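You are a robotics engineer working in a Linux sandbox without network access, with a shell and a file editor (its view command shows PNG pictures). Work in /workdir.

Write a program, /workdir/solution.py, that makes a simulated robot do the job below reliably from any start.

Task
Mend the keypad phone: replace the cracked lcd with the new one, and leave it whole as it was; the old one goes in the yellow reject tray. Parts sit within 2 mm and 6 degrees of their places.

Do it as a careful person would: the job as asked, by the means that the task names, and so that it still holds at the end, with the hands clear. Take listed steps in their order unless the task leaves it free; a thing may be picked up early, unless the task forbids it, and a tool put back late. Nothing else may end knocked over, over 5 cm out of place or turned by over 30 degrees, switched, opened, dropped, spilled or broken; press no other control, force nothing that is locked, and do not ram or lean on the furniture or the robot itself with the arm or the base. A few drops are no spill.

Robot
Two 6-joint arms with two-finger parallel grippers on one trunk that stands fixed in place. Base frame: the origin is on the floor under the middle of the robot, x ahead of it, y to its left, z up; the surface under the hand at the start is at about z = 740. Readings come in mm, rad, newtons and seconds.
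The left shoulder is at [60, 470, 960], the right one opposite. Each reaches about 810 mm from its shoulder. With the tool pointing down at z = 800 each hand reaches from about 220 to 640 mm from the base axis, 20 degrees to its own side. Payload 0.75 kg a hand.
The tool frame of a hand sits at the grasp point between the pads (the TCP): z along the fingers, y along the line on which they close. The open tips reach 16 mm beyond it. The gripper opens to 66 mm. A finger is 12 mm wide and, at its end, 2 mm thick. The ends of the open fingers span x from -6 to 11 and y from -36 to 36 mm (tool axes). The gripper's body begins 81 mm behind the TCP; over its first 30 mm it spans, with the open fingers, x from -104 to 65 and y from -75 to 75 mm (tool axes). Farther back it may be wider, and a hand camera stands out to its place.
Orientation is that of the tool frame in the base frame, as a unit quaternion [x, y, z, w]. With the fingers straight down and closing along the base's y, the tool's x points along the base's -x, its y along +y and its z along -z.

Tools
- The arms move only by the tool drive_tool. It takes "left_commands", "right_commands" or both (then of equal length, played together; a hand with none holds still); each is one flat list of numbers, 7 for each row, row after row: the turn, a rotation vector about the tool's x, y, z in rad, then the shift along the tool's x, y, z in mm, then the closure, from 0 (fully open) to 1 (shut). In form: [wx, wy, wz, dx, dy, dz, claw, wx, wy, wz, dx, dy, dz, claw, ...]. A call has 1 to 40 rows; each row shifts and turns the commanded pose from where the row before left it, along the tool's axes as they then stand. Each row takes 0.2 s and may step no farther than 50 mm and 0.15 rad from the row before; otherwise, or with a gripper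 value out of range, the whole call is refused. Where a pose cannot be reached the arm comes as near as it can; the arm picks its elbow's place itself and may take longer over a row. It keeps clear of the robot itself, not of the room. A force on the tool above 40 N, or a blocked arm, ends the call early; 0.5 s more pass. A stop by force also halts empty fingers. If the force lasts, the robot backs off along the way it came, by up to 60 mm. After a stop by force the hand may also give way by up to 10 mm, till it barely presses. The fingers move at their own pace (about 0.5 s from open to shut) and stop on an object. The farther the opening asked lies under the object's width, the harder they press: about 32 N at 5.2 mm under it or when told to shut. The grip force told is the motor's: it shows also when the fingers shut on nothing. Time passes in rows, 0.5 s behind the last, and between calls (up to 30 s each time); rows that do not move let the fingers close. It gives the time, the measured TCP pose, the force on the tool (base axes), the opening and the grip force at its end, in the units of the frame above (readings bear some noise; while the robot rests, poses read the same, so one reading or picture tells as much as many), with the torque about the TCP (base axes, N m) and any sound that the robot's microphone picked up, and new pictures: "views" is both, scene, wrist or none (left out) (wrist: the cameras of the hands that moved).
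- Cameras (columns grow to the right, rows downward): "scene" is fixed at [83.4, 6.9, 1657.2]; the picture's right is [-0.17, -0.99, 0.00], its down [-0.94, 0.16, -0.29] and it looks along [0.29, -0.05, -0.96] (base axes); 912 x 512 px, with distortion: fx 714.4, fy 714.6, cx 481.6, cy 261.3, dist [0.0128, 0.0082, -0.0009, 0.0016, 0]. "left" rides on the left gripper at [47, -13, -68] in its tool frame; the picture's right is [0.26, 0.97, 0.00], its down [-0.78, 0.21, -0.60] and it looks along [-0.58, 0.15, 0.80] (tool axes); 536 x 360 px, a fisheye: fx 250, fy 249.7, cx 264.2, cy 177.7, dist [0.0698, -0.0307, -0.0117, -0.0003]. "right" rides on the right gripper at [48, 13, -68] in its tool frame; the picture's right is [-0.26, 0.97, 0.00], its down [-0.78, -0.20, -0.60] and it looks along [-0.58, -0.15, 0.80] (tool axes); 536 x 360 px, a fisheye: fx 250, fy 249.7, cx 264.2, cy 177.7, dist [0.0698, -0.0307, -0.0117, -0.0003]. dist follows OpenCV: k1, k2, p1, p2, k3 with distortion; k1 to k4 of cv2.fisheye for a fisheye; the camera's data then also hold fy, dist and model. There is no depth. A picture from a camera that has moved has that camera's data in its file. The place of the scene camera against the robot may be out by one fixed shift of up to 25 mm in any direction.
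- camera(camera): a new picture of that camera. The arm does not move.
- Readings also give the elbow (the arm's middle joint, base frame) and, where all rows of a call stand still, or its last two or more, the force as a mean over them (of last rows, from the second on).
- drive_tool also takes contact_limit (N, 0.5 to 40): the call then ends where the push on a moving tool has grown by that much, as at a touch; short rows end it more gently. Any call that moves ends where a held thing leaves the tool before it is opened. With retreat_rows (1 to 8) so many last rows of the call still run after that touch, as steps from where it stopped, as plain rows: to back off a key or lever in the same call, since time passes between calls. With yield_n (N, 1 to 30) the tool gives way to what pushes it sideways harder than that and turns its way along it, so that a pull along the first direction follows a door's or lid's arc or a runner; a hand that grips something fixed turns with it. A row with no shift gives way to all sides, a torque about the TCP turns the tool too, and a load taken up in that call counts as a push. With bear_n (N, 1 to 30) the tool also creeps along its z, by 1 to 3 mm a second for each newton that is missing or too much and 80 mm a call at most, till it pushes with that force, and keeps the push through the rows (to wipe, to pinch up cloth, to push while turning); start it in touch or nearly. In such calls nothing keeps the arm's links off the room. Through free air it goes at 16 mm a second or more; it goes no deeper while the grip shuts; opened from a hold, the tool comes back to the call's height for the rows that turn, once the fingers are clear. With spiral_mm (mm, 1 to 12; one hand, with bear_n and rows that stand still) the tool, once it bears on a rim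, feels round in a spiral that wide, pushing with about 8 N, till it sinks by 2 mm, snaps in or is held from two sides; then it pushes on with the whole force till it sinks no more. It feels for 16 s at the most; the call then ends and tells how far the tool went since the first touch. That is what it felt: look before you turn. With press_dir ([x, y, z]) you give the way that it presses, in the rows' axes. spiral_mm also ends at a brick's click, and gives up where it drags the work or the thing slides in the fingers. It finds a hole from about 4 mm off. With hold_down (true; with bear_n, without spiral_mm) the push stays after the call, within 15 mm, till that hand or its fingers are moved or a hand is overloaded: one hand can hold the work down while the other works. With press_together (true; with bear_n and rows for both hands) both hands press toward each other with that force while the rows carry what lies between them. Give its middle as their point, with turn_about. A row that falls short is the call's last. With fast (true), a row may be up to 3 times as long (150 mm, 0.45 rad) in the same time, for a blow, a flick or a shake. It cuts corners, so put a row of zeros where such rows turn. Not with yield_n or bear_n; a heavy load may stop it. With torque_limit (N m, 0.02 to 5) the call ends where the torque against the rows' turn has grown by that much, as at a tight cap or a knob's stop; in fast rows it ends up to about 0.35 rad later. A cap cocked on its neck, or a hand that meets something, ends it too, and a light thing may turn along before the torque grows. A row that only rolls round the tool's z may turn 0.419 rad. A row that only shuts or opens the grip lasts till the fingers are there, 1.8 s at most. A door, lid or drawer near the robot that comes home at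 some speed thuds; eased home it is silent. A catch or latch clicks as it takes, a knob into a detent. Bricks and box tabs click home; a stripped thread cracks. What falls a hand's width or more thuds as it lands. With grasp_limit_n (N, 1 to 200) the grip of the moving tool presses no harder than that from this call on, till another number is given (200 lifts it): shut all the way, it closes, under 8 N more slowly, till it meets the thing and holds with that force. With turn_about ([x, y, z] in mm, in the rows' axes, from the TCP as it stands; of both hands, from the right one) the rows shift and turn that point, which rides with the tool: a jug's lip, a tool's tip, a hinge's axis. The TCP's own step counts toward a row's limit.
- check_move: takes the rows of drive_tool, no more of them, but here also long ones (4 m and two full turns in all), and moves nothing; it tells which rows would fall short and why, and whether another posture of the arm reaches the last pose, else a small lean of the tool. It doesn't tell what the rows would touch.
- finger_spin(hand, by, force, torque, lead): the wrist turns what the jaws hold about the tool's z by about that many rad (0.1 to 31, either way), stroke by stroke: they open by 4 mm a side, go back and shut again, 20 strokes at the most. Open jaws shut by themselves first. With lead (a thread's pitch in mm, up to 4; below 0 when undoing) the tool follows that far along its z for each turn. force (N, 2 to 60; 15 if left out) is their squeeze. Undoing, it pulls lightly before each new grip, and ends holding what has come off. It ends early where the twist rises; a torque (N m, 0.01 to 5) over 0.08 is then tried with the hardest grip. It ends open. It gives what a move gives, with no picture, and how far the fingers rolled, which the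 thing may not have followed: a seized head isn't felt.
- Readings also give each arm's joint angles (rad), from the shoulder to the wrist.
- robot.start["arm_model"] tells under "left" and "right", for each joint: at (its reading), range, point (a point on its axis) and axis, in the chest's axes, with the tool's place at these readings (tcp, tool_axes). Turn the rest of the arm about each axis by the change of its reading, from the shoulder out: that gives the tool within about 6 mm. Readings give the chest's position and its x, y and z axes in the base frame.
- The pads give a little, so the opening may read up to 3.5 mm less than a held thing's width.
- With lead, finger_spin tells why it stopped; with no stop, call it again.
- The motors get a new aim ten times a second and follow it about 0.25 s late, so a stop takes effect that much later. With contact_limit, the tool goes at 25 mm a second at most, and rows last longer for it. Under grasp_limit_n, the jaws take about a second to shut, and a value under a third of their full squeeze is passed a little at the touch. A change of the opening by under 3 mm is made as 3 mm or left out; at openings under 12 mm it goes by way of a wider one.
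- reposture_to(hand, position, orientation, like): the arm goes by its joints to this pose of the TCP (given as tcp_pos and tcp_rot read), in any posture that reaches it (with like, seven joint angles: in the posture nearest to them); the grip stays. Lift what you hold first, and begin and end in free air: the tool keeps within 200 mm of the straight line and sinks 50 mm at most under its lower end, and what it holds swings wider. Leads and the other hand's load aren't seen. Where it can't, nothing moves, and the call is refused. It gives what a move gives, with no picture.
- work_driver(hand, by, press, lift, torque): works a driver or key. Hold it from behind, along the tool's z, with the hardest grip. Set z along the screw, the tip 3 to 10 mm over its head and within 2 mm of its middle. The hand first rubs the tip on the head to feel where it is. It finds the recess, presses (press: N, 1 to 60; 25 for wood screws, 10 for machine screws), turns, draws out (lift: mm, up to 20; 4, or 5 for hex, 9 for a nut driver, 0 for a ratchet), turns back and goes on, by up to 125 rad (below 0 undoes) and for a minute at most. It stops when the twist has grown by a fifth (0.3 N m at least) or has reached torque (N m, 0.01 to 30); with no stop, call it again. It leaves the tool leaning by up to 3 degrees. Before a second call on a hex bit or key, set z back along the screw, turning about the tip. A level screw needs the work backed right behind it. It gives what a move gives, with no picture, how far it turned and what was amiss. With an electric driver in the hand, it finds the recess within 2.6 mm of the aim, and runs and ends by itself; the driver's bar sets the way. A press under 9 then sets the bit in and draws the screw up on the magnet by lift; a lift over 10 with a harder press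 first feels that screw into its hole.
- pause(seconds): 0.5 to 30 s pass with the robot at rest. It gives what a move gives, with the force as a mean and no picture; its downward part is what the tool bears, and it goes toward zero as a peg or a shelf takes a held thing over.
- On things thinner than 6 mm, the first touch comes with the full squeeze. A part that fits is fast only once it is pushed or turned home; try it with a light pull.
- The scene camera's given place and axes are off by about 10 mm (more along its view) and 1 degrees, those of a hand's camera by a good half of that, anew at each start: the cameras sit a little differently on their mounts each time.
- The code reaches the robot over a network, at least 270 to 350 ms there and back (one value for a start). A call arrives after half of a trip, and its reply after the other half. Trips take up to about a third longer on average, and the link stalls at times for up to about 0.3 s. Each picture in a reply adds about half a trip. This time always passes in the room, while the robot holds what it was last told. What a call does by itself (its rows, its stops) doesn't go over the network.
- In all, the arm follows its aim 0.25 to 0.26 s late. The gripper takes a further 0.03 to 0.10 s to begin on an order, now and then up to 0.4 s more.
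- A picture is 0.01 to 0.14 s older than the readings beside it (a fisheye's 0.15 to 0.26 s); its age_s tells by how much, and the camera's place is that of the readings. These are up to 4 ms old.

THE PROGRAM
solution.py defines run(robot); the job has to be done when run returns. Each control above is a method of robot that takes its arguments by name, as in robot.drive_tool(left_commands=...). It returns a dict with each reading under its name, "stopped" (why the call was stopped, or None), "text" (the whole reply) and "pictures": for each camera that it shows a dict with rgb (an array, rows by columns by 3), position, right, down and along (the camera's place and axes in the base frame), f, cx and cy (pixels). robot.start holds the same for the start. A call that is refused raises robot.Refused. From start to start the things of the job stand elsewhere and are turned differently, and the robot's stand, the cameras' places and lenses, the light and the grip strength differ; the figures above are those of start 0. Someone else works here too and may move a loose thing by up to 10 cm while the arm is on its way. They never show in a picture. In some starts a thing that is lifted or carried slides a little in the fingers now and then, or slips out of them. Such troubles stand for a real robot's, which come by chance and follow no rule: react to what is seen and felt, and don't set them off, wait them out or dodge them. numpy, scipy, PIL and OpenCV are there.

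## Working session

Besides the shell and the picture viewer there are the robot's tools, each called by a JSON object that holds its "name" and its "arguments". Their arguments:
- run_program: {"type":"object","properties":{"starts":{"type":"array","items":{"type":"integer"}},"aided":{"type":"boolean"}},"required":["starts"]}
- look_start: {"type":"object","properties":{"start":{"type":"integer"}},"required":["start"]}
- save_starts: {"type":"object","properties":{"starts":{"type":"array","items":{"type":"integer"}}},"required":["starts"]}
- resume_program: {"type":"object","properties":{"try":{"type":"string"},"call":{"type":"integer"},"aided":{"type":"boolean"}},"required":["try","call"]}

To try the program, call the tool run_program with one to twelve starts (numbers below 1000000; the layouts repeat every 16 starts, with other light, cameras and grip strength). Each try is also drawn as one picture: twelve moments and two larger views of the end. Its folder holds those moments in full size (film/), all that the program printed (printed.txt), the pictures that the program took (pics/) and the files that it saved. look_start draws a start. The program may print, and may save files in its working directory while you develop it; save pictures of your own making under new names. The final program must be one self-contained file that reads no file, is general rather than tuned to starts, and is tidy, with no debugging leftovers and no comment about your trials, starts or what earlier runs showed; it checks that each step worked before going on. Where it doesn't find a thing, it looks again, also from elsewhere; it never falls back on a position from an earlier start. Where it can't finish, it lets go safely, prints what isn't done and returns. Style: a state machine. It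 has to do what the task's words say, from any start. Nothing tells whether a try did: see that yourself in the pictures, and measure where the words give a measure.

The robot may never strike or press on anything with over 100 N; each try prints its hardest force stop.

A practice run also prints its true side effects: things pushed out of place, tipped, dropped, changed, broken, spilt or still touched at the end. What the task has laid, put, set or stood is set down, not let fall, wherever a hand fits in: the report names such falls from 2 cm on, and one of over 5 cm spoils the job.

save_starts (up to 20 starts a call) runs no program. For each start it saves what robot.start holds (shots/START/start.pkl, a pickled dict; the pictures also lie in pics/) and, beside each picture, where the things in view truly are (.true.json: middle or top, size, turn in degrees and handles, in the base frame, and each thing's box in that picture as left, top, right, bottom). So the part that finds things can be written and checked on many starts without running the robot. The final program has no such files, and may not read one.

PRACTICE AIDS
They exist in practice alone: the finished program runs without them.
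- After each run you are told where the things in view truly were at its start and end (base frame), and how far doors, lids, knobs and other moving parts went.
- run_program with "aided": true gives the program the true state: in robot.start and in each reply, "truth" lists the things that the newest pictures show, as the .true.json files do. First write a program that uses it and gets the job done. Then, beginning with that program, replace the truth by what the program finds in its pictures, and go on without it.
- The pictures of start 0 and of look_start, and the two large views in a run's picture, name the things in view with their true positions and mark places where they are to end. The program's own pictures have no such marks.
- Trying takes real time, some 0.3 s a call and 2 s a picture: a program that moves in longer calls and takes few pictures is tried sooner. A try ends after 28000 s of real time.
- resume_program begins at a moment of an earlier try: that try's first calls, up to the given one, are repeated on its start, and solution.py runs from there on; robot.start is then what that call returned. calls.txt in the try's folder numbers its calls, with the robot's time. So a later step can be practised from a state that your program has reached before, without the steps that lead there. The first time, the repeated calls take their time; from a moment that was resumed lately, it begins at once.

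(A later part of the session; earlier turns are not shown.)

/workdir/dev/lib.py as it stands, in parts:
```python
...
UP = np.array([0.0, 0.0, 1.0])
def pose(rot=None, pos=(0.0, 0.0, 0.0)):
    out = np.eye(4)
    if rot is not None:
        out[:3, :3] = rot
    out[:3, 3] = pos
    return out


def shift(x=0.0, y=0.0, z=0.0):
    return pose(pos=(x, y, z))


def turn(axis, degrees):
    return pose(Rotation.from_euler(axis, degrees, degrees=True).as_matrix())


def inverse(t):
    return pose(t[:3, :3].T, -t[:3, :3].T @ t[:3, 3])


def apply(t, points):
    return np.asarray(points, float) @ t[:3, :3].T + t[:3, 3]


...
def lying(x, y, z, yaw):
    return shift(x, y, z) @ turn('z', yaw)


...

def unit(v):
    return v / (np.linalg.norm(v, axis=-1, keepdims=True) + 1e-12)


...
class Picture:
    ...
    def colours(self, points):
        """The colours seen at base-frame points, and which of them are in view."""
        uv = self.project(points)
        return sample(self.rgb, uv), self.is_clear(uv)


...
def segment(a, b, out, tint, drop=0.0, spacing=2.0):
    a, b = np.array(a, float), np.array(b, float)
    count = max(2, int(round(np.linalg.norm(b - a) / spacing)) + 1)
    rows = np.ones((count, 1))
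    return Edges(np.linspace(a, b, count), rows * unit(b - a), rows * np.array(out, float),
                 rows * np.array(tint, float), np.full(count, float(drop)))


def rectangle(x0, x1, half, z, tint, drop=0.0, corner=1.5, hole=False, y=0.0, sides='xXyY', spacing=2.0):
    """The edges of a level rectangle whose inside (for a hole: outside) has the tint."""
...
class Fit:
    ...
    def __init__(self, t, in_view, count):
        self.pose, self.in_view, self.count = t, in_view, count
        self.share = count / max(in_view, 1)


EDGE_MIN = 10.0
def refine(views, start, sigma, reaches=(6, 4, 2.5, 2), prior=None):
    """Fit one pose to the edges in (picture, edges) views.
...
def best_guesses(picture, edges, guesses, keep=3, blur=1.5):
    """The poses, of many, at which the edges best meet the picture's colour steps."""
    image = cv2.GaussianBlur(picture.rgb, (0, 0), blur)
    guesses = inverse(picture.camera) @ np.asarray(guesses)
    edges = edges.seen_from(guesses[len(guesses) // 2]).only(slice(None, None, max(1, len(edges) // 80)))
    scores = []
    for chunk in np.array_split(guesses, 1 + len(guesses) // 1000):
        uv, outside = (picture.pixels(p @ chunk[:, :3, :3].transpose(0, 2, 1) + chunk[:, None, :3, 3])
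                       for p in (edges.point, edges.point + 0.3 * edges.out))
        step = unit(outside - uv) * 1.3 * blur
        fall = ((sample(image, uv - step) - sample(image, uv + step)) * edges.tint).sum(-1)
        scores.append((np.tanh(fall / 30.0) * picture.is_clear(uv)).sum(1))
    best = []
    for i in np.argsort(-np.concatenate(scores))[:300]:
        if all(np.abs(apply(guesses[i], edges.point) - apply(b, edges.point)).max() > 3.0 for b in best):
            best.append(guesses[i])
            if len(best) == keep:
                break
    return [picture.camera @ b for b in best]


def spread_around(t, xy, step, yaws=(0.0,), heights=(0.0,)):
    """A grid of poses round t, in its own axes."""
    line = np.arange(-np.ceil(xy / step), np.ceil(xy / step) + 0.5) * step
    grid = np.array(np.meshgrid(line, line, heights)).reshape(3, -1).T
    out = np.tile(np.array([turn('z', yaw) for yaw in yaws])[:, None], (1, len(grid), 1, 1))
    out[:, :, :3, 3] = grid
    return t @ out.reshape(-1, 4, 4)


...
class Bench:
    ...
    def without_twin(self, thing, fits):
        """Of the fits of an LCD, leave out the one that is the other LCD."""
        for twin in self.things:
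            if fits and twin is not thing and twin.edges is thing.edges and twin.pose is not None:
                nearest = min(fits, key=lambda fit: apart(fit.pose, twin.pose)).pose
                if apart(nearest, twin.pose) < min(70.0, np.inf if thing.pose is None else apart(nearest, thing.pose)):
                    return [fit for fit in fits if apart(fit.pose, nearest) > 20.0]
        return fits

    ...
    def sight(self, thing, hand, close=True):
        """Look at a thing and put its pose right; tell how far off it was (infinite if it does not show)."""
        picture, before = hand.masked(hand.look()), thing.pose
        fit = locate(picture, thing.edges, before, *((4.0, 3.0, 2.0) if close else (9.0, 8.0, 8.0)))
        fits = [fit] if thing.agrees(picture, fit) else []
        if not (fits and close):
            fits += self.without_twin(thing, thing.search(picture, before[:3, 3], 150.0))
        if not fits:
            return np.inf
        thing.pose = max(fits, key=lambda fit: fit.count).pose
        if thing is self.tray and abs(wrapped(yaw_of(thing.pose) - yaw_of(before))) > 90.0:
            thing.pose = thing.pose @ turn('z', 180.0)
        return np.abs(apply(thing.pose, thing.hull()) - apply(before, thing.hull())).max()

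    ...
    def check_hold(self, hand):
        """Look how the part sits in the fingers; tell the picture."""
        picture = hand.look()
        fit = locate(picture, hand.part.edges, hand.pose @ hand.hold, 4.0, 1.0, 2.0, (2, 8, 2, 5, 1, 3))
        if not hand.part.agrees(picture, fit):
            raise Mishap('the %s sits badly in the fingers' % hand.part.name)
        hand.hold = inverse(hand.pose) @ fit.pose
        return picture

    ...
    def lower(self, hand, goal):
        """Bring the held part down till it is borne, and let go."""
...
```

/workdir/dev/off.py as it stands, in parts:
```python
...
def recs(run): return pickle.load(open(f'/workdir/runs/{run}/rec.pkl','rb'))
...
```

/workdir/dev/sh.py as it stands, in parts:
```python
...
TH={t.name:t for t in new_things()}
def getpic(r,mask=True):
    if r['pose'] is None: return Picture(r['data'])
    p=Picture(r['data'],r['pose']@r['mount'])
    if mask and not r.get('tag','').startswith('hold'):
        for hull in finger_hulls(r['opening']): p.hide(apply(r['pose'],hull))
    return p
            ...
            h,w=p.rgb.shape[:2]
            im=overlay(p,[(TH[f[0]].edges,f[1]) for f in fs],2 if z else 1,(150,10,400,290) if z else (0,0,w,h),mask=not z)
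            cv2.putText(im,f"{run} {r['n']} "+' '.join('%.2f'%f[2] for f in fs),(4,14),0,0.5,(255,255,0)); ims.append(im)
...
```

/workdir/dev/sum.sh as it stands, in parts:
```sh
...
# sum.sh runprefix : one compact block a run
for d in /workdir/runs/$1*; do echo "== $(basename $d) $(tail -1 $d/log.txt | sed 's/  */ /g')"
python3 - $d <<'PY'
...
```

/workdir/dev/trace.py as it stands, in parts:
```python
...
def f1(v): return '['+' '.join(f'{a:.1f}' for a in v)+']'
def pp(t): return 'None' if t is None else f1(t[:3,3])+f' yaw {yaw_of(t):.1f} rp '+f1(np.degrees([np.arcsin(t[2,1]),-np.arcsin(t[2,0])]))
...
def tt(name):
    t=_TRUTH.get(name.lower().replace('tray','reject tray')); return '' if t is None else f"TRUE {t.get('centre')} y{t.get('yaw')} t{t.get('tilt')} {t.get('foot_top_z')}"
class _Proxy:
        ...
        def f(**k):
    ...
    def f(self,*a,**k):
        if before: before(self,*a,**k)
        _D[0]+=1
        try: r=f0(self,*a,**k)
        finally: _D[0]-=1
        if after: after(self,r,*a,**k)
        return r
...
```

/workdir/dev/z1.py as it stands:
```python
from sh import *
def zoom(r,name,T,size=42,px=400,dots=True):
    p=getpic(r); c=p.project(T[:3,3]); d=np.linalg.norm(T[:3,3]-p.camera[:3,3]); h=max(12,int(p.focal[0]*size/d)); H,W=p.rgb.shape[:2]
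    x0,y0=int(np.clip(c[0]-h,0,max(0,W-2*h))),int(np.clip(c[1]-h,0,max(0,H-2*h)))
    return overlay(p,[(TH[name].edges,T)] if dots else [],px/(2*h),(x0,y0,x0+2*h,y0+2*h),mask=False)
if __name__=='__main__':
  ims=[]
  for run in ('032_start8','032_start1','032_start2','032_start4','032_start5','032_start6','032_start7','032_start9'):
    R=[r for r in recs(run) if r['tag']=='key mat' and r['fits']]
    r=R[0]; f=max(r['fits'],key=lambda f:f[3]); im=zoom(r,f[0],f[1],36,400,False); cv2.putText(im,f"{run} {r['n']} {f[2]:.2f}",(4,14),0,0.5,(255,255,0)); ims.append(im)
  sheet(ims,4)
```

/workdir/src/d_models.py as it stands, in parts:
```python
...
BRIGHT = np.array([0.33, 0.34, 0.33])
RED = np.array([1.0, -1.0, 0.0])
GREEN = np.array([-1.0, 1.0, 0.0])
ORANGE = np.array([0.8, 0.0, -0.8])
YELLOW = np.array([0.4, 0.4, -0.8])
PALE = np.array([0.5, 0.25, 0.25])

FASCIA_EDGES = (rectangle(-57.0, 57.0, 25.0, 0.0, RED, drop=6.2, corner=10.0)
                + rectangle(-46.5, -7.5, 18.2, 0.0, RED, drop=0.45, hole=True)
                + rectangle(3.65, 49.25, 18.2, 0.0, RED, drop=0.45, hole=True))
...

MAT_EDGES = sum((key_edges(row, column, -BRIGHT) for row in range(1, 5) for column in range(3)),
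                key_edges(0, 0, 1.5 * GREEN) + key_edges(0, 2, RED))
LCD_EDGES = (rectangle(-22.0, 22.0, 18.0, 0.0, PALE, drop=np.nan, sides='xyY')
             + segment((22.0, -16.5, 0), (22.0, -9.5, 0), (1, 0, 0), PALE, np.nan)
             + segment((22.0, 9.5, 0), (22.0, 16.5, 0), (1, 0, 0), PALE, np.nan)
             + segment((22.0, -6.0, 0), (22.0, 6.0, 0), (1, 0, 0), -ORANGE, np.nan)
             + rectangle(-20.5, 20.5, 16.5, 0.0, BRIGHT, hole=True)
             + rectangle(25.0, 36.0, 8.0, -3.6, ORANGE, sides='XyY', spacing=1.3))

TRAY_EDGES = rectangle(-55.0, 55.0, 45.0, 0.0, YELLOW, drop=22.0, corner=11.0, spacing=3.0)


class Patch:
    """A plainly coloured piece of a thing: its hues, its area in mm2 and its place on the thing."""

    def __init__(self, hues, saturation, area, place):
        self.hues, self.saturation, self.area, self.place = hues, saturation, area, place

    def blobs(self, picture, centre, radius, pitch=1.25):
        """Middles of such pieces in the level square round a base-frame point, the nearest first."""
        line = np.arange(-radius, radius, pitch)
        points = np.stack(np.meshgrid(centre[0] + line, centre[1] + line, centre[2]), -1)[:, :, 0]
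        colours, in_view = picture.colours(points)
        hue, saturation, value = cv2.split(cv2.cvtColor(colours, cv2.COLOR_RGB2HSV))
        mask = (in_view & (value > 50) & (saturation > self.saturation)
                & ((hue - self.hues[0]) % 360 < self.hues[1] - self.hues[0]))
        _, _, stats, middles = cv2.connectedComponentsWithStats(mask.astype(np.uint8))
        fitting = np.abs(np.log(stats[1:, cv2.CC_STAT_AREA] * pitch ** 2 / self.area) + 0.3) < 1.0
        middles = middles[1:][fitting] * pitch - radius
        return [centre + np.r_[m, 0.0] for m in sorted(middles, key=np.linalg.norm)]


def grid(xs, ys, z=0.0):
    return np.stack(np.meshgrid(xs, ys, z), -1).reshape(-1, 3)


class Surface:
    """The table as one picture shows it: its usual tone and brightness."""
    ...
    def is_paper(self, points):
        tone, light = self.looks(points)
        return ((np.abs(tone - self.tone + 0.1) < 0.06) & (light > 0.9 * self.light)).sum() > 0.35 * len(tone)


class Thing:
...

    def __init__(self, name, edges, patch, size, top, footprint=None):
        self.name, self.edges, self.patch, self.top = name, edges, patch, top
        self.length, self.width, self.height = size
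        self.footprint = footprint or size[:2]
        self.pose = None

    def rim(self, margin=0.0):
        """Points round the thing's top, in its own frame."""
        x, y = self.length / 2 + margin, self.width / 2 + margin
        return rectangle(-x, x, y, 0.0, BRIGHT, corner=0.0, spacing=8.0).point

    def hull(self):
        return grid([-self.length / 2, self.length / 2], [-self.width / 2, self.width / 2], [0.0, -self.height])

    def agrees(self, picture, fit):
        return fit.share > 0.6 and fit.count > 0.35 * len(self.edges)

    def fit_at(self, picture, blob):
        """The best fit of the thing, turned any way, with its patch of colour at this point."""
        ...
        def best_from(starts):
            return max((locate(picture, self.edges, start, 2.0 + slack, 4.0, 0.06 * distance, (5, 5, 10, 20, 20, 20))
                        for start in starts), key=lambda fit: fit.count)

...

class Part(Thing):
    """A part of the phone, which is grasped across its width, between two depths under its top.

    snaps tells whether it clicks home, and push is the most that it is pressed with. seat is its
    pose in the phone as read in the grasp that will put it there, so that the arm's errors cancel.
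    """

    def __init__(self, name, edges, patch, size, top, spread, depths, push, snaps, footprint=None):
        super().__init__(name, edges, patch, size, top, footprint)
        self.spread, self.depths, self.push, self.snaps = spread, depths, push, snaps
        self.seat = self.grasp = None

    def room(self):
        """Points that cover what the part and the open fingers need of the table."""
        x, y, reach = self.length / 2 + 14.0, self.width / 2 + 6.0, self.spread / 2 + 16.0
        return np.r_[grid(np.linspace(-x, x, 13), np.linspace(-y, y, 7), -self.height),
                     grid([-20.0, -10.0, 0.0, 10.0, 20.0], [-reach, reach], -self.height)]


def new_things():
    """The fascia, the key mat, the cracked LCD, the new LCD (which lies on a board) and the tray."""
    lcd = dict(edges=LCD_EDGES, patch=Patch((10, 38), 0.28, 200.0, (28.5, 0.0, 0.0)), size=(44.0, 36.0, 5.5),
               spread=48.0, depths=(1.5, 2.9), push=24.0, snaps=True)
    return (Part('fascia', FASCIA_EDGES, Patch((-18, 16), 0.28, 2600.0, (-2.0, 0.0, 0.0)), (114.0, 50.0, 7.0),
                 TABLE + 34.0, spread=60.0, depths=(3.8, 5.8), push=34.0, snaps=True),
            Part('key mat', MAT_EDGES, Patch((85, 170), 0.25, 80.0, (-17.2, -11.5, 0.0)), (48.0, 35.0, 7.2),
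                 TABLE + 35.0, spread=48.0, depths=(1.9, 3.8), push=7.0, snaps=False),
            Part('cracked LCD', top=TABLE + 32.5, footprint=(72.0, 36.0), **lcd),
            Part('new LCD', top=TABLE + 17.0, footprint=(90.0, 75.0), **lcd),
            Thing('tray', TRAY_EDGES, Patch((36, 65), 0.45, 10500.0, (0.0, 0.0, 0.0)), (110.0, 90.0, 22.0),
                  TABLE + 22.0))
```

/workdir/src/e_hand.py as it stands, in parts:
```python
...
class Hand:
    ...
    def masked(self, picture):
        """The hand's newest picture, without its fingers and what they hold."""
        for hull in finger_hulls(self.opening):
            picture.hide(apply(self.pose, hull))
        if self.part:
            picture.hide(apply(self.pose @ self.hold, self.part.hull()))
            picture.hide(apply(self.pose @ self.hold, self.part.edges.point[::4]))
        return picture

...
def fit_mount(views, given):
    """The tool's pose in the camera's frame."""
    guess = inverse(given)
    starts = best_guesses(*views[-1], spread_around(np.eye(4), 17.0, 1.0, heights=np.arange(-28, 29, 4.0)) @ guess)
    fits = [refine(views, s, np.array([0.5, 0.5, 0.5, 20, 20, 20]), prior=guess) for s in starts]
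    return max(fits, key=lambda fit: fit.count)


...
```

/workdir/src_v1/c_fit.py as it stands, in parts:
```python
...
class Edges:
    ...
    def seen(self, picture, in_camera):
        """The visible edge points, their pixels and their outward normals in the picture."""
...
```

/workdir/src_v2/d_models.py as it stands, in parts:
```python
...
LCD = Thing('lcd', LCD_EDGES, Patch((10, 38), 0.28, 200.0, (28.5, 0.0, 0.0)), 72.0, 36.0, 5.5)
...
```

View /workdir/pics/m.png

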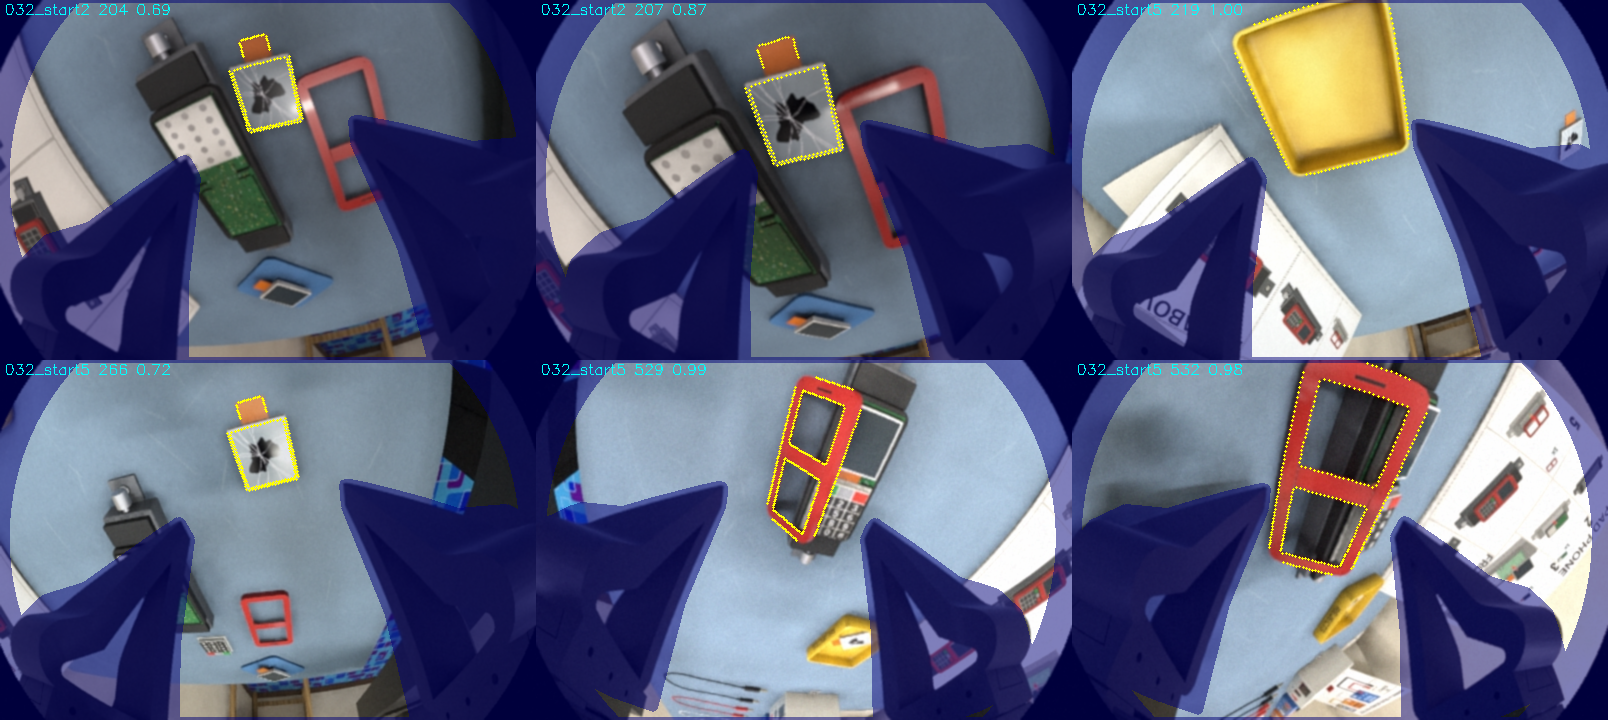

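```bash
cd /workdir; cp -r src src_v4; cat > /tmp/edit.py <<'EOF'
def load(f):
    global s,F; F='/workdir/src/'+f; s=open(F).read()
def save(): open(F,'w').write(s)
def between(a,b,new):
    global s
    i=s.index(a); j=s.index(b,i) if b else len(s); s=s[:i]+new+s[j:]
def rep(a,b):
    global s
    assert a in s,a; s=s.replace(a,b)
EOF
cp /tmp/edit.py dev/ed.py; cat > /tmp/e.py <<'EOF'
exec(open('/workdir/dev/ed.py').read())
load('c_fit.py')
rep('''        self.share = count / max(in_view, 1)
''','''        self.share = count / max(in_view, 1)
        self.merit, self.sound = count, False
''')
between('def spread_around',None,'''def spread_around(t, xy, step, yaws=(0.0,), depths=(0.0,), way=UP):
    """A grid of poses round t, in its own axes; the depths count along a way."""
    line = np.arange(-np.ceil(xy / step), np.ceil(xy / step) + 0.5) * step
    offsets = (grid(line, line)[:, None] + np.outer(depths, way)).reshape(-1, 3)
    out = np.tile(np.array([turn('z', yaw) for yaw in yaws])[:, None], (1, len(offsets), 1, 1))
    out[:, :, :3, 3] = offsets
    return t @ out.reshape(-1, 4, 4)


class Model:
    """How a thing looks: its edges, the share of them that has to show, and its marks.

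    A mark is (points, other points, tint, least): each of the points shows more
    of the tint than three quarters of what its partner shows, by at least so much.
    """

    def __init__(self, edges, least_share, marks=()):
        self.edges, self.least_share, self.marks = edges, least_share, marks

    def judged(self, picture, fit):
        faults, in_view = 0, 0
        for points, partners, tint, least in self.marks:
            (here, seen), (there, seen_too) = (picture.colours(apply(fit.pose, p)) for p in (points, partners))
            faults += (((here - 0.75 * there) @ tint < least) & seen & seen_too).sum()
            in_view += (seen & seen_too).sum()
        fit.merit = fit.count - 3 * faults
        fit.sound = (fit.share > self.least_share and fit.count > 0.3 * len(self.edges)
                     and faults <= 0.2 * in_view)
        return fit

    def locate(self, picture, guess, xy, yaw=4.0, depth=0.0, sigma=(3, 3, 6, 10, 10, 6)):
        """Search round a guess for the thing, and fit it; the guess wins unless another fit is clearly better."""
        eye = apply(inverse(guess), picture.camera[:3, 3])
        distance = np.linalg.norm(eye)
        pixel = distance / picture.focal[0]
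        blur = np.clip(0.7 / pixel, 0.6, 1.5)
        step = max(1.0, 2.0 * blur * pixel)
        size = np.linalg.norm(self.edges.point[:, :2], axis=1).max()
        yaws = np.linspace(-yaw, yaw, 1 + 2 * int(np.ceil(np.radians(yaw) * size / (1.5 * step))))
        depths = np.linspace(-depth, depth, 1 + 2 * int(np.ceil(depth * size / distance / (1.5 * step))))
        reaches = np.clip(np.array([2.4, 1.6, 1.0, 0.8]) / pixel, 1.5, 6.0)
        guesses = spread_around(guess, xy, step, yaws, depths, unit(eye))
        fits = [self.judged(picture, refine([(picture, self.edges)], start, np.array(sigma, float), reaches, guess))
                for start in [guess] + best_guesses(picture, self.edges, guesses, blur=blur)]
        return max(fits, key=lambda fit: fit.merit + (0.05 * fit.count if fit is fits[0] else 0.0))


''')
save()
load('a_geo.py')
rep('def unit(v):','''def grid(xs, ys, z=0.0):
    return np.stack(np.meshgrid(xs, ys, z), -1).reshape(-1, 3)


def unit(v):''')
save()
load('d_models.py')
rep('''def grid(xs, ys, z=0.0):
    return np.stack(np.meshgrid(xs, ys, z), -1).reshape(-1, 3)


''','')
between('FASCIA_EDGES =','class Patch','''
def fascia_model():
    return Model(rectangle(-57.0, 57.0, 25.0, 0.0, RED, drop=6.2, corner=10.0)
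                 + rectangle(-46.5, -7.5, 18.2, 0.0, RED, drop=0.45, hole=True)
                 + rectangle(3.65, 49.25, 18.2, 0.0, RED, drop=0.45, hole=True), 0.6)


def mat_model():
    """Twelve dark keys, and a row with a green, a grey and a red one."""
    def key(row, column, tint):
        x, y = 8.6 * (row - 2), 11.5 * (column - 1)
        return rectangle(x - 3.85, x + 3.85, 5.3, 0.0, tint, corner=1.2, y=y, spacing=2.7)

    grey, side = grid([-18.7, -15.7], [-2.5, 0.0, 2.5]), np.array([0.0, 11.5, 0.0])
    return Model(sum((key(row, column, -BRIGHT) for row in range(1, 5) for column in range(3)),
                     key(0, 0, 1.5 * GREEN) + key(0, 2, RED)), 0.42,
                 [(grey - side, grey, GREEN, 8.0), (grey + side, grey, RED, 12.0)])


def lcd_model():
    """A glass in a pale frame, with an orange tab at one end."""
    edges = (rectangle(-22.0, 22.0, 18.0, 0.0, PALE, drop=np.nan, sides='xyY')
             + segment((22.0, -16.5, 0), (22.0, -9.5, 0), (1, 0, 0), PALE, np.nan)
             + segment((22.0, 9.5, 0), (22.0, 16.5, 0), (1, 0, 0), PALE, np.nan)
             + segment((22.0, -6.0, 0), (22.0, 6.0, 0), (1, 0, 0), -ORANGE, np.nan)
             + rectangle(-20.5, 20.5, 16.5, 0.0, BRIGHT, hole=True)
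             + rectangle(25.0, 36.0, 8.0, -3.6, ORANGE, sides='XyY', spacing=1.3))
    frame = rectangle(-20.6, 20.6, 16.6, 0.0, BRIGHT, corner=4.0, spacing=6.0)
    tab = grid([30.0, 31.5, 33.0], [-4.5, -1.5, 1.5, 4.5], -3.6)
    return Model(edges, 0.55, [(frame.point, frame.point - 4.5 * frame.out, BRIGHT, 0.0),
                               (tab, tab - (15.0, 0.0, -3.6), ORANGE, 15.0)])


def tray_model():
    return Model(rectangle(-55.0, 55.0, 45.0, 0.0, YELLOW, drop=22.0, corner=11.0, spacing=3.0), 0.6)


''')
rep('''    def __init__(self, name, edges, patch, size, top, footprint=None):
        self.name, self.edges, self.patch, self.top = name, edges, patch, top''','''    def __init__(self, name, model, patch, size, top, footprint=None):
        self.name, self.model, self.patch, self.top = name, model, patch, top''')
between('    def agrees','class Part','''    def fit_at(self, picture, blob, leans):
        """The best fit of the thing, turned any way and with one of these leans, with its patch of colour at a point."""
        slack = 2.0 + 0.05 * np.sqrt(self.patch.area)
        ray = picture.camera[:3, 3] - blob
        distance = np.linalg.norm(ray)

        def best_from(starts):
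            return max((self.model.locate(picture, start, slack, 4.0, 0.06 * distance, (8, 8, 10, 20, 20, 20))
                        for start in starts), key=lambda fit: fit.merit)

        depths = np.linspace(-10.0, 30.0, 1 + int(2500.0 / distance) // 4) if len(leans) > 1 else [0.0]
        turns = spread_around(shift(*blob), slack, slack / 2, np.arange(0.0, 360.0, 4.0), depths, unit(ray))
        blur = np.clip(1.2 * picture.focal[0] / distance, 0.8, 3.0)
        fit = best_from(start for lean in leans for start in best_guesses(
            picture, self.model.edges, turns @ lean @ shift(*-np.array(self.patch.place)), 1 + 2 // len(leans), blur))
        return best_from([fit.pose, fit.pose @ turn('z', 180.0)])

    def search(self, picture, centre, radius, leans=LEVEL):
        """The fits within a square round a point, leaving out pictures of the thing on paper."""
        surface, found = Surface(picture), []
        ring = self.rim(max(12.0, 45.0 - self.width / 2))
        for blob in self.patch.blobs(picture, np.asarray(centre, float), radius)[:10 if leans is LEVEL else 3]:
            if not surface.is_paper(blob + ring):
                fit = self.fit_at(picture, blob, leans)
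                if fit.sound and not surface.is_paper(apply(fit.pose, ring)):
                    found.append(fit)
        return found


''')
rep('name, edges, patch, size, top, spread','name, model, patch, size, top, spread'); rep('super().__init__(name, edges,','super().__init__(name, model,')
rep('edges=LCD_EDGES','model=lcd_model()'); rep('FASCIA_EDGES','fascia_model()'); rep('MAT_EDGES','mat_model()'); rep('TRAY_EDGES','tray_model()')
rep('PALE = np.array([0.5, 0.25, 0.25])\n','''PALE = np.array([0.5, 0.25, 0.25])
LEVEL = [np.eye(4)]
LEANING = LEVEL + [turn('x', a) for a in (-55.0, -30.0, 30.0, 55.0)] + [turn('y', a) for a in (-45.0, -22.0, 22.0, 45.0)]
''')
save()
load('e_hand.py')
rep('self.part.edges.point','self.part.model.edges.point'); rep('heights=np.arange','depths=np.arange')
save()
load('f_job.py')
rep('twin.edges is thing.edges','twin.model is thing.model')
rep('key=lambda fit: fit.count','key=lambda fit: fit.merit')
rep('fit = locate(picture, thing.edges, before,','fit = thing.model.locate(picture, before,')
rep('thing.agrees(picture, fit)','fit.sound')
rep('locate(picture, hand.part.edges, hand.pose','hand.part.model.locate(picture, hand.pose'); rep('hand.part.agrees(picture, fit)','fit.sound')
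save()
EOF
python3 /tmp/e.py; sed -i 's/TH\[f\[0\]\].edges/TH[f[0]].model.edges/; s/TH\[name\].edges/TH[name].model.edges/' dev/sh.py dev/z1.py; cat src/[a-z]_*.py > dev/lib.py
cat > dev/b1.py <<'EOF'
# benchmark: every recorded sight, located from the recorded best fit and searched afresh
from z1 import *
import glob,os,time
def tru(r,name):
    t=r['truth'].get(name.lower().replace('tray','reject tray'))
    if t is None: return None
    return lying(*t['centre'][:2],t['foot_top_z'][1],t['yaw'])@shift(-7 if 'LCD' in name else 0,0,0),t.get('tilt')
def cases(pref):
    for d in sorted(glob.glob('/workdir/runs/'+pref+'*')):
        run=os.path.basename(d)
        for r in recs(run):
            if r['pose'] is not None and r['tag'] and not r['tag'].startswith('hold'): yield run,r
if __name__=='__main__':
  name=sys.argv[2]; th=TH[name]; S=[]; t0=time.time(); seen=set()
  for run,r in cases(sys.argv[1]):
    if r['tag']!=name or not r['fits'] or r['part']: continue
    old=max(r['fits'],key=lambda f:f[3])
    if not old[4] and old[2]<0.55: continue
    key=(run,tuple(np.round(r['pose'][:3,3]/12)))
    if key in seen: continue
    seen.add(key)
    p=getpic(r); a=th.model.locate(p,old[1]@shift(2,-2,1),9,8,8); b=th.search(p,old[1][:3,3],60); b=max(b,key=lambda f:f.merit) if b else None
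    d=lambda x,y: np.abs(apply(x,th.hull())-apply(y,th.hull())).max()
    S.append((a.share,a.count-a.merit,b is not None))
    if not a.sound or d(a.pose,old[1])>2.5 or (b and d(a.pose,b.pose)>3.5) or a.count>a.merit or not b:
        print(run,r['n'],'dist %.0f old %.2f/%d'%(np.linalg.norm(a.pose[:3,3]-p.camera[:3,3]),old[2],old[3]),'| loc %.2f/%d/%d%s d%.1f'%(a.share,a.count,a.merit,'' if a.sound else 'x',d(a.pose,old[1])),'| search',b and '%.2f/%d/%d d%.1f'%(b.share,b.count,b.merit,d(b.pose,a.pose)))
  S=np.array(S); print(name,len(S),'share pct',np.percentile(S[:,0],[0,5,25,50]),'found',S[:,2].mean(),'%.0fs'%(time.time()-t0))
EOF
cd dev; (python3 b1.py 03[12] 'cracked LCD' > /tmp/o1 & python3 b1.py 03[12] 'new LCD' > /tmp/o2; python3 b1.py 03[12] 'key mat' > /tmp/o3; wait); cat /tmp/o1 /tmp/o2 /tmp/o3
```

```text
031_start0 116 dist 91 old 0.87/136 | loc 0.87/136/136 d0.0 | search None
031_start0 132 dist 93 old 0.90/141 | loc 0.90/141/141 d0.0 | search None
031_start0 140 dist 159 old 0.74/116 | loc 0.76/119/119 d0.1 | search None
031_start0 146 dist 100 old 0.85/132 | loc 0.85/132/132 d0.0 | search None
031_start0 157 dist 86 old 0.83/130 | loc 0.83/130/130 d0.0 | search None
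031_start12 126 dist 161 old 0.79/124 | loc 0.80/125/125 d0.1 | search None
031_start12 129 dist 148 old 0.86/134 | loc 0.85/133/133 d0.0 | search None
031_start12 132 dist 106 old 0.82/128 | loc 0.82/128/128 d0.0 | search None
031_start12 137 dist 89 old 0.89/139 | loc 0.89/139/139 d0.0 | search None
031_start12 144 dist 90 old 0.90/140 | loc 0.90/140/140 d0.0 | search None
031_start12 152 dist 157 old 0.83/130 | loc 0.82/128/128 d0.0 | search None
031_start12 155 dist 99 old 0.86/134 | loc 0.86/134/134 d0.0 | search None
031_start12 188 dist 100 old 0.81/127 | loc 0.81/127/127 d0.0 | search None
031_start13 99 dist 155 old 0.71/110 | loc 0.71/110/110 d0.1 | search None
031_start13 102 dist 104 old 0.85/132 | loc 0.85/132/132 d0.0 | search None
031_start13 111 dist 91 old 0.91/142 | loc 0.91/142/142 d0.0 | search None
031_start13 157 dist 106 old 0.83/130 | loc 0.83/130/130 d0.0 | search None
031_start3 90 dist 159 old 0.92/143 | loc 0.90/141/141 d0.1 | search None
031_start3 109 dist 157 old 0.78/122 | loc 0.79/123/123 d0.2 | search None
031_start3 112 dist 103 old 0.90/140 | loc 0.90/140/140 d0.0 | search None
031_start3 120 dist 93 old 0.87/135 | loc 0.87/135/135 d0.0 | search None
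031_start3 141 dist 103 old 0.76/119 | loc 0.76/119/119 d0.0 | search None
032_start1 94 dist 163 old 0.96/149 | loc 0.97/152/152 d0.2 | search None
032_start1 97 dist 107 old 0.91/142 | loc 0.92/143/143 d0.0 | search None
032_start1 103 dist 96 old 0.91/142 | loc 0.91/142/142 d0.0 | search None
032_start1 113 dist 163 old 0.81/126 | loc 0.81/126/126 d0.1 | search None
032_start1 116 dist 108 old 0.93/145 | loc 0.93/145/145 d0.0 | search None
032_start1 123 dist 97 old 0.94/146 | loc 0.93/145/145 d0.0 | search None
032_start2 124 dist 167 old 0.76/118 | loc 0.74/115/115 d0.3 | search None
032_start2 127 dist 112 old 0.94/146 | loc 0.93/145/145 d0.0 | search None
032_start2 134 dist 99 old 0.91/142 | loc 0.91/142/142 d0.0 | search None
032_start2 143 dist 157 old 0.60/94 | loc 0.61/95/95 d0.2 | search None
032_start2 151 dist 93 old 0.87/135 | loc 0.86/134/134 d0.0 | search None
032_start2 201 dist 185 old 0.70/95 | loc 0.70/95/95 d0.1 | search None
032_start2 204 dist 157 old 0.69/108 | loc 0.67/104/104 d0.3 | search None
032_start2 217 dist 159 old 0.63/98 | loc 0.63/98/98 d0.1 | search None
032_start4 97 dist 145 old 0.76/119 | loc 0.76/118/82x d0.3 | search None
032_start4 100 dist 109 old 0.67/105 | loc 0.69/107/71x d0.2 | search None
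032_start4 105 dist 102 old 0.63/99 | loc 0.65/101/89 d6.8 | search 0.91/142/142 d5.6
032_start4 116 dist 156 old 0.93/125 | loc 0.91/123/123 d0.7 | search None
032_start4 119 dist 104 old 0.93/113 | loc 0.93/113/113 d0.0 | search None
032_start4 127 dist 96 old 0.88/137 | loc 0.88/137/137 d0.1 | search None
032_start4 148 dist 110 old 0.83/129 | loc 0.83/129/129 d0.0 | search None
032_start5 126 dist 169 old 0.69/107 | loc 0.69/108/108 d0.4 | search None
032_start5 136 dist 105 old 0.93/145 | loc 0.93/145/145 d0.0 | search None
032_start5 161 dist 105 old 0.92/143 | loc 0.92/143/143 d0.0 | search None
032_start5 188 dist 122 old 0.92/144 | loc 0.92/144/144 d0.0 | search None
032_start5 192 dist 160 old 0.69/108 | loc 0.71/111/111 d0.2 | search None
032_start5 195 dist 109 old 0.81/126 | loc 0.81/126/126 d0.0 | search None
032_start5 266 dist 162 old 0.72/112 | loc 0.74/115/115 d0.4 | search None
032_start5 269 dist 108 old 0.85/132 | loc 0.85/132/132 d0.1 | search None
032_start6 107 dist 157 old 0.93/145 | loc 0.93/145/145 d0.1 | search None
032_start6 110 dist 102 old 0.92/143 | loc 0.92/143/143 d0.0 | search None
032_start6 119 dist 91 old 0.92/143 | loc 0.92/144/144 d0.0 | search None
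032_start6 127 dist 150 old 0.84/113 | loc 0.84/114/114 d0.4 | search None
032_start6 130 dist 149 old 0.74/116 | loc 0.74/115/115 d0.0 | search None
032_start6 133 dist 97 old 0.83/129 | loc 0.83/130/130 d0.0 | search None
032_start6 138 dist 87 old 0.85/133 | loc 0.86/134/134 d0.0 | search None
032_start7 112 dist 157 old 0.90/140 | loc 0.90/140/140 d0.0 | search None
032_start7 115 dist 101 old 0.92/143 | loc 0.92/143/143 d0.0 | search None
032_start7 120 dist 88 old 0.90/141 | loc 0.90/141/141 d0.0 | search None
032_start7 129 dist 153 old 0.74/115 | loc 0.74/115/115 d0.1 | search None
032_start7 135 dist 147 old 0.74/115 | loc 0.74/115/115 d0.0 | search None
032_start7 138 dist 93 old 0.85/132 | loc 0.85/132/132 d0.1 | search None
032_start7 144 dist 83 old 0.83/130 | loc 0.83/130/130 d0.0 | search None
032_start7 161 dist 156 old 0.75/117 | loc 0.75/117/117 d0.1 | search None
032_start9 94 dist 172 old 0.89/139 | loc 0.89/139/139 d0.0 | search None
032_start9 103 dist 102 old 0.92/143 | loc 0.91/142/142 d0.0 | search None
032_start9 121 dist 157 old 0.72/112 | loc 0.71/111/39x d0.0 | search 0.71/110/110 d55.6
032_start9 130 dist 308 old 0.62/84 | loc 0.67/90/90 d11.3 | search 0.59/80/80 d12.1
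032_start9 133 dist 324 old 0.57/72 | loc 0.56/71/71 d0.6 | search 0.66/77/77 d25.1
cracked LCD 100 share pct [0.55 0.65 0.76 0.86] found 0.33 98s
031_start12 195 dist 100 old 0.81/127 | loc 0.81/127/121 d0.0 | search 0.81/127/121 d0.0
032_start5 368 dist 173 old 0.75/117 | loc 0.69/107/107 d2.5 | search 0.69/107/107 d0.1
032_start7 169 dist 103 old 0.96/149 | loc 0.96/149/146 d0.0 | search 0.96/149/146 d0.0
new LCD 62 share pct [0.69 0.8  0.89 0.93] found 1.0 66s
031_start12 374 dist 160 old 0.70/138 | loc 0.70/137/137 d0.3 | search None
031_start13 67 dist 97 old 0.99/195 | loc 0.99/195/195 d0.1 | search None
031_start13 75 dist 85 old 0.97/190 | loc 0.97/190/190 d0.0 | search None
032_start4 61 dist 105 old 0.99/195 | loc 0.99/195/195 d0.0 | search None
032_start4 68 dist 93 old 1.00/196 | loc 1.00/196/196 d0.0 | search None
032_start7 209 dist 150 old 0.83/162 | loc 0.83/162/162 d0.1 | search None
key mat 76 share pct [0.57 0.67 0.85 0.93] found 0.9210526315789473 108s
```

```bash
cd /workdir/dev; cat > b2.py <<'EOF'
from b1 import *
th=TH['cracked LCD']; k=0
for run,n in (('031_start0',116),('031_start0',140),('031_start12',126),('031_start13',157),('032_start2',201),('032_start2',204),('032_start5',266),('032_start7',161),('032_start4',97),('032_start4',100),('031_start13',67),('031_start12',374)):
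    r=rec(run,n); th=TH[r['tag']]; p=getpic(r); old=max(r['fits'],key=lambda f:f[3]); S=Surface(p); ring=th.rim(27)
    B=th.patch.blobs(p,old[1][:3,3],60); P=apply(old[1],th.patch.place)
    hsv=cv2.cvtColor(p.colours(P[None])[0][None],cv2.COLOR_RGB2HSV)[0,0]
    print(run,n,'tone %.3f light %.0f'%(S.tone,S.light),'hsv',hsv,[(f1(b-P),S.is_paper(b+ring),'%.2f/%d'%((f:=th.fit_at(p,b,LEVEL)).share,f.merit)) for b in B],S.is_paper(apply(old[1],ring)))
EOF
python3 b2.py
```

```text
031_start0 116 tone 0.118 light 464 hsv [ 27.53   0.76 161.18] [('[-1.1 1.6 0.0]', np.False_, '0.27/26')] False
031_start0 140 tone 0.098 light 399 hsv [ 23.87   0.56 209.52] [('[0.1 -1.9 -0.4]', np.False_, '0.25/34')] False
031_start12 126 tone 0.078 light 342 hsv [ 22.75   0.66 172.87] [('[0.1 1.0 -0.2]', np.False_, '0.27/27')] False
031_start13 157 tone 0.083 light 403 hsv [ 21.36   0.57 186.38] [('[-1.1 -0.3 -0.3]', np.False_, '0.21/24')] False
032_start2 201 tone 0.068 light 347 hsv [ 19.16   0.62 172.84] [('[-1.2 -0.5 -0.0]', np.True_, '0.70/95')] False
032_start2 204 tone 0.068 light 355 hsv [ 20.74   0.7  159.52] [('[-0.6 -0.9 0.3]', np.True_, '0.67/105')] False
032_start5 266 tone 0.068 light 452 hsv [ 25.07   0.61 216.91] [('[-0.3 -1.1 -0.4]', np.False_, '0.21/28')] False
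032_start7 161 tone 0.078 light 420 hsv [ 24.36   0.77 173.41] [('[-1.7 -1.6 -0.1]', np.False_, '0.21/29')] False
032_start4 97 tone 0.088 light 488 hsv [ 23.92   0.55 232.68] [('[0.8 1.5 -0.0]', np.False_, '0.76/83')] False
032_start4 100 tone 0.083 light 492 hsv [ 27.6    0.67 217.34] [('[1.1 2.2 -0.3]', np.False_, '0.63/75')] False
031_start13 67 tone 0.083 light 411 hsv [132.48   0.63 135.98] [('[-3.3 8.0 -0.5]', np.False_, '0.25/16')] False
031_start12 374 tone 0.073 light 379 hsv [118.67   0.13 210.67] [] False
```

```bash
cd /workdir/dev; cat > b3.py <<'EOF'
from b1 import *
ims=[]
for run,n in (('031_start0',116),('031_start0',140),('032_start5',266),('032_start7',161)):
    r=rec(run,n); th=TH[r['tag']]; p=getpic(r); old=max(r['fits'],key=lambda f:f[3])
    b=th.patch.blobs(p,old[1][:3,3],60)[0]; dist=np.linalg.norm(p.camera[:3,3]-b)
    G=spread_around(shift(*b),2.7,1.35,np.arange(0,360,4.))@shift(*-np.array(th.patch.place))
    for g in best_guesses(p,th.model.edges,G,3,np.clip(300/dist,.8,3)): print(run,n,pp(inverse(old[1])@g))
    print('true',pp(old[1]))
EOF
python3 b3.py
```

```text
031_start0 116 [5.3 -16.2 -0.1] yaw 31.7 rp [0.2 -0.2]
031_start0 116 [4.3 -14.4 -0.1] yaw 27.7 rp [0.2 -0.2]
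031_start0 116 [5.2 -15.1 -0.1] yaw 35.7 rp [0.2 -0.2]
true [374.1 54.1 773.7] yaw -87.7 rp [-0.3 0.1]
031_start0 140 [22.7 26.7 -1.7] yaw -79.7 rp [-1.3 -2.8]
031_start0 140 [24.6 28.3 -1.8] yaw -83.7 rp [-1.1 -2.8]
031_start0 140 [28.0 27.2 -1.8] yaw -87.7 rp [-0.9 -2.9]
true [378.3 64.9 771.2] yaw -92.3 rp [2.9 -0.8]
032_start5 266 [43.1 -25.1 -0.4] yaw 114.9 rp [1.0 0.1]
032_start5 266 [43.5 -24.0 -0.4] yaw 118.9 rp [1.0 0.1]
032_start5 266 [30.0 -28.9 -0.2] yaw 90.9 rp [0.9 0.5]
true [321.8 -13.6 743.9] yaw -82.9 rp [0.6 -0.9]
032_start7 161 [7.9 -21.1 1.8] yaw 47.9 rp [-3.1 3.8]
032_start7 161 [6.5 -19.8 1.7] yaw 43.9 rp [-3.4 3.6]
032_start7 161 [5.2 -18.3 1.5] yaw 39.9 rp [-3.6 3.3]
true [394.3 -203.5 745.4] yaw -132.0 rp [4.9 -0.2]
```

```bash
cd /workdir; cat > /tmp/e.py <<'EOF'
exec(open('/workdir/dev/ed.py').read())
load('c_fit.py')
rep('np.tanh(fall / 30.0)','np.tanh(np.maximum(fall, -3.0) / 30.0)')
save()
load('d_models.py')
rep('''    def __init__(self, name, model, patch, size, top, footprint=None):
        self.name, self.model, self.patch, self.top = name, model, patch, top''','''    def __init__(self, name, model, patches, size, top, footprint=None):
        self.name, self.model, self.patches, self.top = name, model, patches, top''')
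rep('name, model, patch, size, top, spread','name, model, patches, size, top, spread'); rep('super().__init__(name, model, patch,','super().__init__(name, model, patches,')
rep('def fit_at(self, picture, blob, leans):','def fit_at(self, picture, patch, blob, leans):'); rep('self.patch.area','patch.area'); rep('self.patch.place','patch.place')
rep("with one of these leans, with its patch of colour at a point","with one of these leans, with a patch of it at a point")
between('    def search','class Part','''    def search(self, picture, centre, radius, leans=LEVEL):
        """The sound fits within a square round a point."""
        fits = [self.fit_at(picture, patch, blob, leans) for patch in self.patches
                for blob in patch.blobs(picture, np.asarray(centre, float), radius)[:10 if leans is LEVEL else 2]]
        return [fit for fit in fits if fit.sound]


''')
rep("patch=Patch((10, 38), 0.28, 200.0, (28.5, 0.0, 0.0))","patches=[Patch((10, 38), 0.28, 200.0, (28.5, 0.0, 0.0))]")
rep("Patch((-18, 16), 0.28, 2600.0, (-2.0, 0.0, 0.0))","[Patch((-18, 16), 0.28, 2600.0, (-2.0, 0.0, 0.0))]")
rep("Patch((85, 170), 0.25, 80.0, (-17.2, -11.5, 0.0))","keys")
rep("    return (Part('fascia'","    keys = [Patch((85, 170), 0.25, 80.0, (-17.2, -11.5, 0.0)), Patch((-18, 12), 0.3, 80.0, (-17.2, 11.5, 0.0))]\n    return (Part('fascia'")
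rep("Patch((36, 65), 0.45, 10500.0, (0.0, 0.0, 0.0))","[Patch((36, 65), 0.45, 10500.0, (0.0, 0.0, 0.0))]")
save()
EOF
python3 /tmp/e.py; cat src/[a-z]_*.py > dev/lib.py; cd dev; (python3 b1.py 03[12] 'cracked LCD' > /tmp/o1; python3 b1.py 03[12] 'new LCD' > /tmp/o2)& python3 b1.py 03[12] 'key mat' > /tmp/o3;  python3 b1.py 03[12] 'fascia' > /tmp/o4; wait; cat /tmp/o1 /tmp/o2 /tmp/o3 /tmp/o4
```

```text
031_start13 157 dist 106 old 0.83/130 | loc 0.83/130/130 d0.0 | search None
032_start4 97 dist 145 old 0.76/119 | loc 0.76/118/82x d0.3 | search None
032_start4 100 dist 117 old 0.67/105 | loc 0.70/94/79 d9.2 | search 0.84/131/131 d6.1
032_start4 105 dist 107 old 0.63/99 | loc 0.91/142/142 d9.1 | search 0.91/142/142 d0.0
032_start4 148 dist 110 old 0.83/129 | loc 0.83/129/129 d0.0 | search None
032_start7 161 dist 156 old 0.75/117 | loc 0.75/117/117 d0.1 | search 0.78/122/122 d56.7
032_start9 121 dist 157 old 0.72/112 | loc 0.71/110/38x d0.1 | search 0.64/100/79 d54.7
032_start9 127 dist 335 old 0.55/86 | loc 0.55/86/86 d0.2 | search 0.65/101/101 d4.1
032_start9 130 dist 308 old 0.62/84 | loc 0.67/90/90 d11.3 | search 0.62/84/84 d11.1
032_start9 133 dist 324 old 0.57/72 | loc 0.56/71/71 d0.6 | search 0.66/78/78 d25.6
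cracked LCD 100 share pct [0.55 0.66 0.76 0.86] found 0.97 108s
031_start12 195 dist 100 old 0.81/127 | loc 0.81/127/121 d0.0 | search 0.81/127/121 d0.0
032_start5 368 dist 173 old 0.75/117 | loc 0.69/107/107 d2.5 | search 0.69/107/107 d0.1
032_start7 169 dist 103 old 0.96/149 | loc 0.96/149/146 d0.0 | search 0.96/149/146 d0.0
new LCD 62 share pct [0.69 0.8  0.89 0.93] found 1.0 63s
key mat 76 share pct [0.57 0.67 0.85 0.93] found 1.0 188s
031_start12 32 dist 196 old 0.94/262 | loc 0.94/262/262 d0.0 | search None
032_start5 488 dist 206 old 0.59/144 | loc 0.75/165/165 d14.3 | search 1.00/219/219 d121.0
fascia 104 share pct [0.75 0.93 0.97 0.98] found 0.9903846153846154 215s
```

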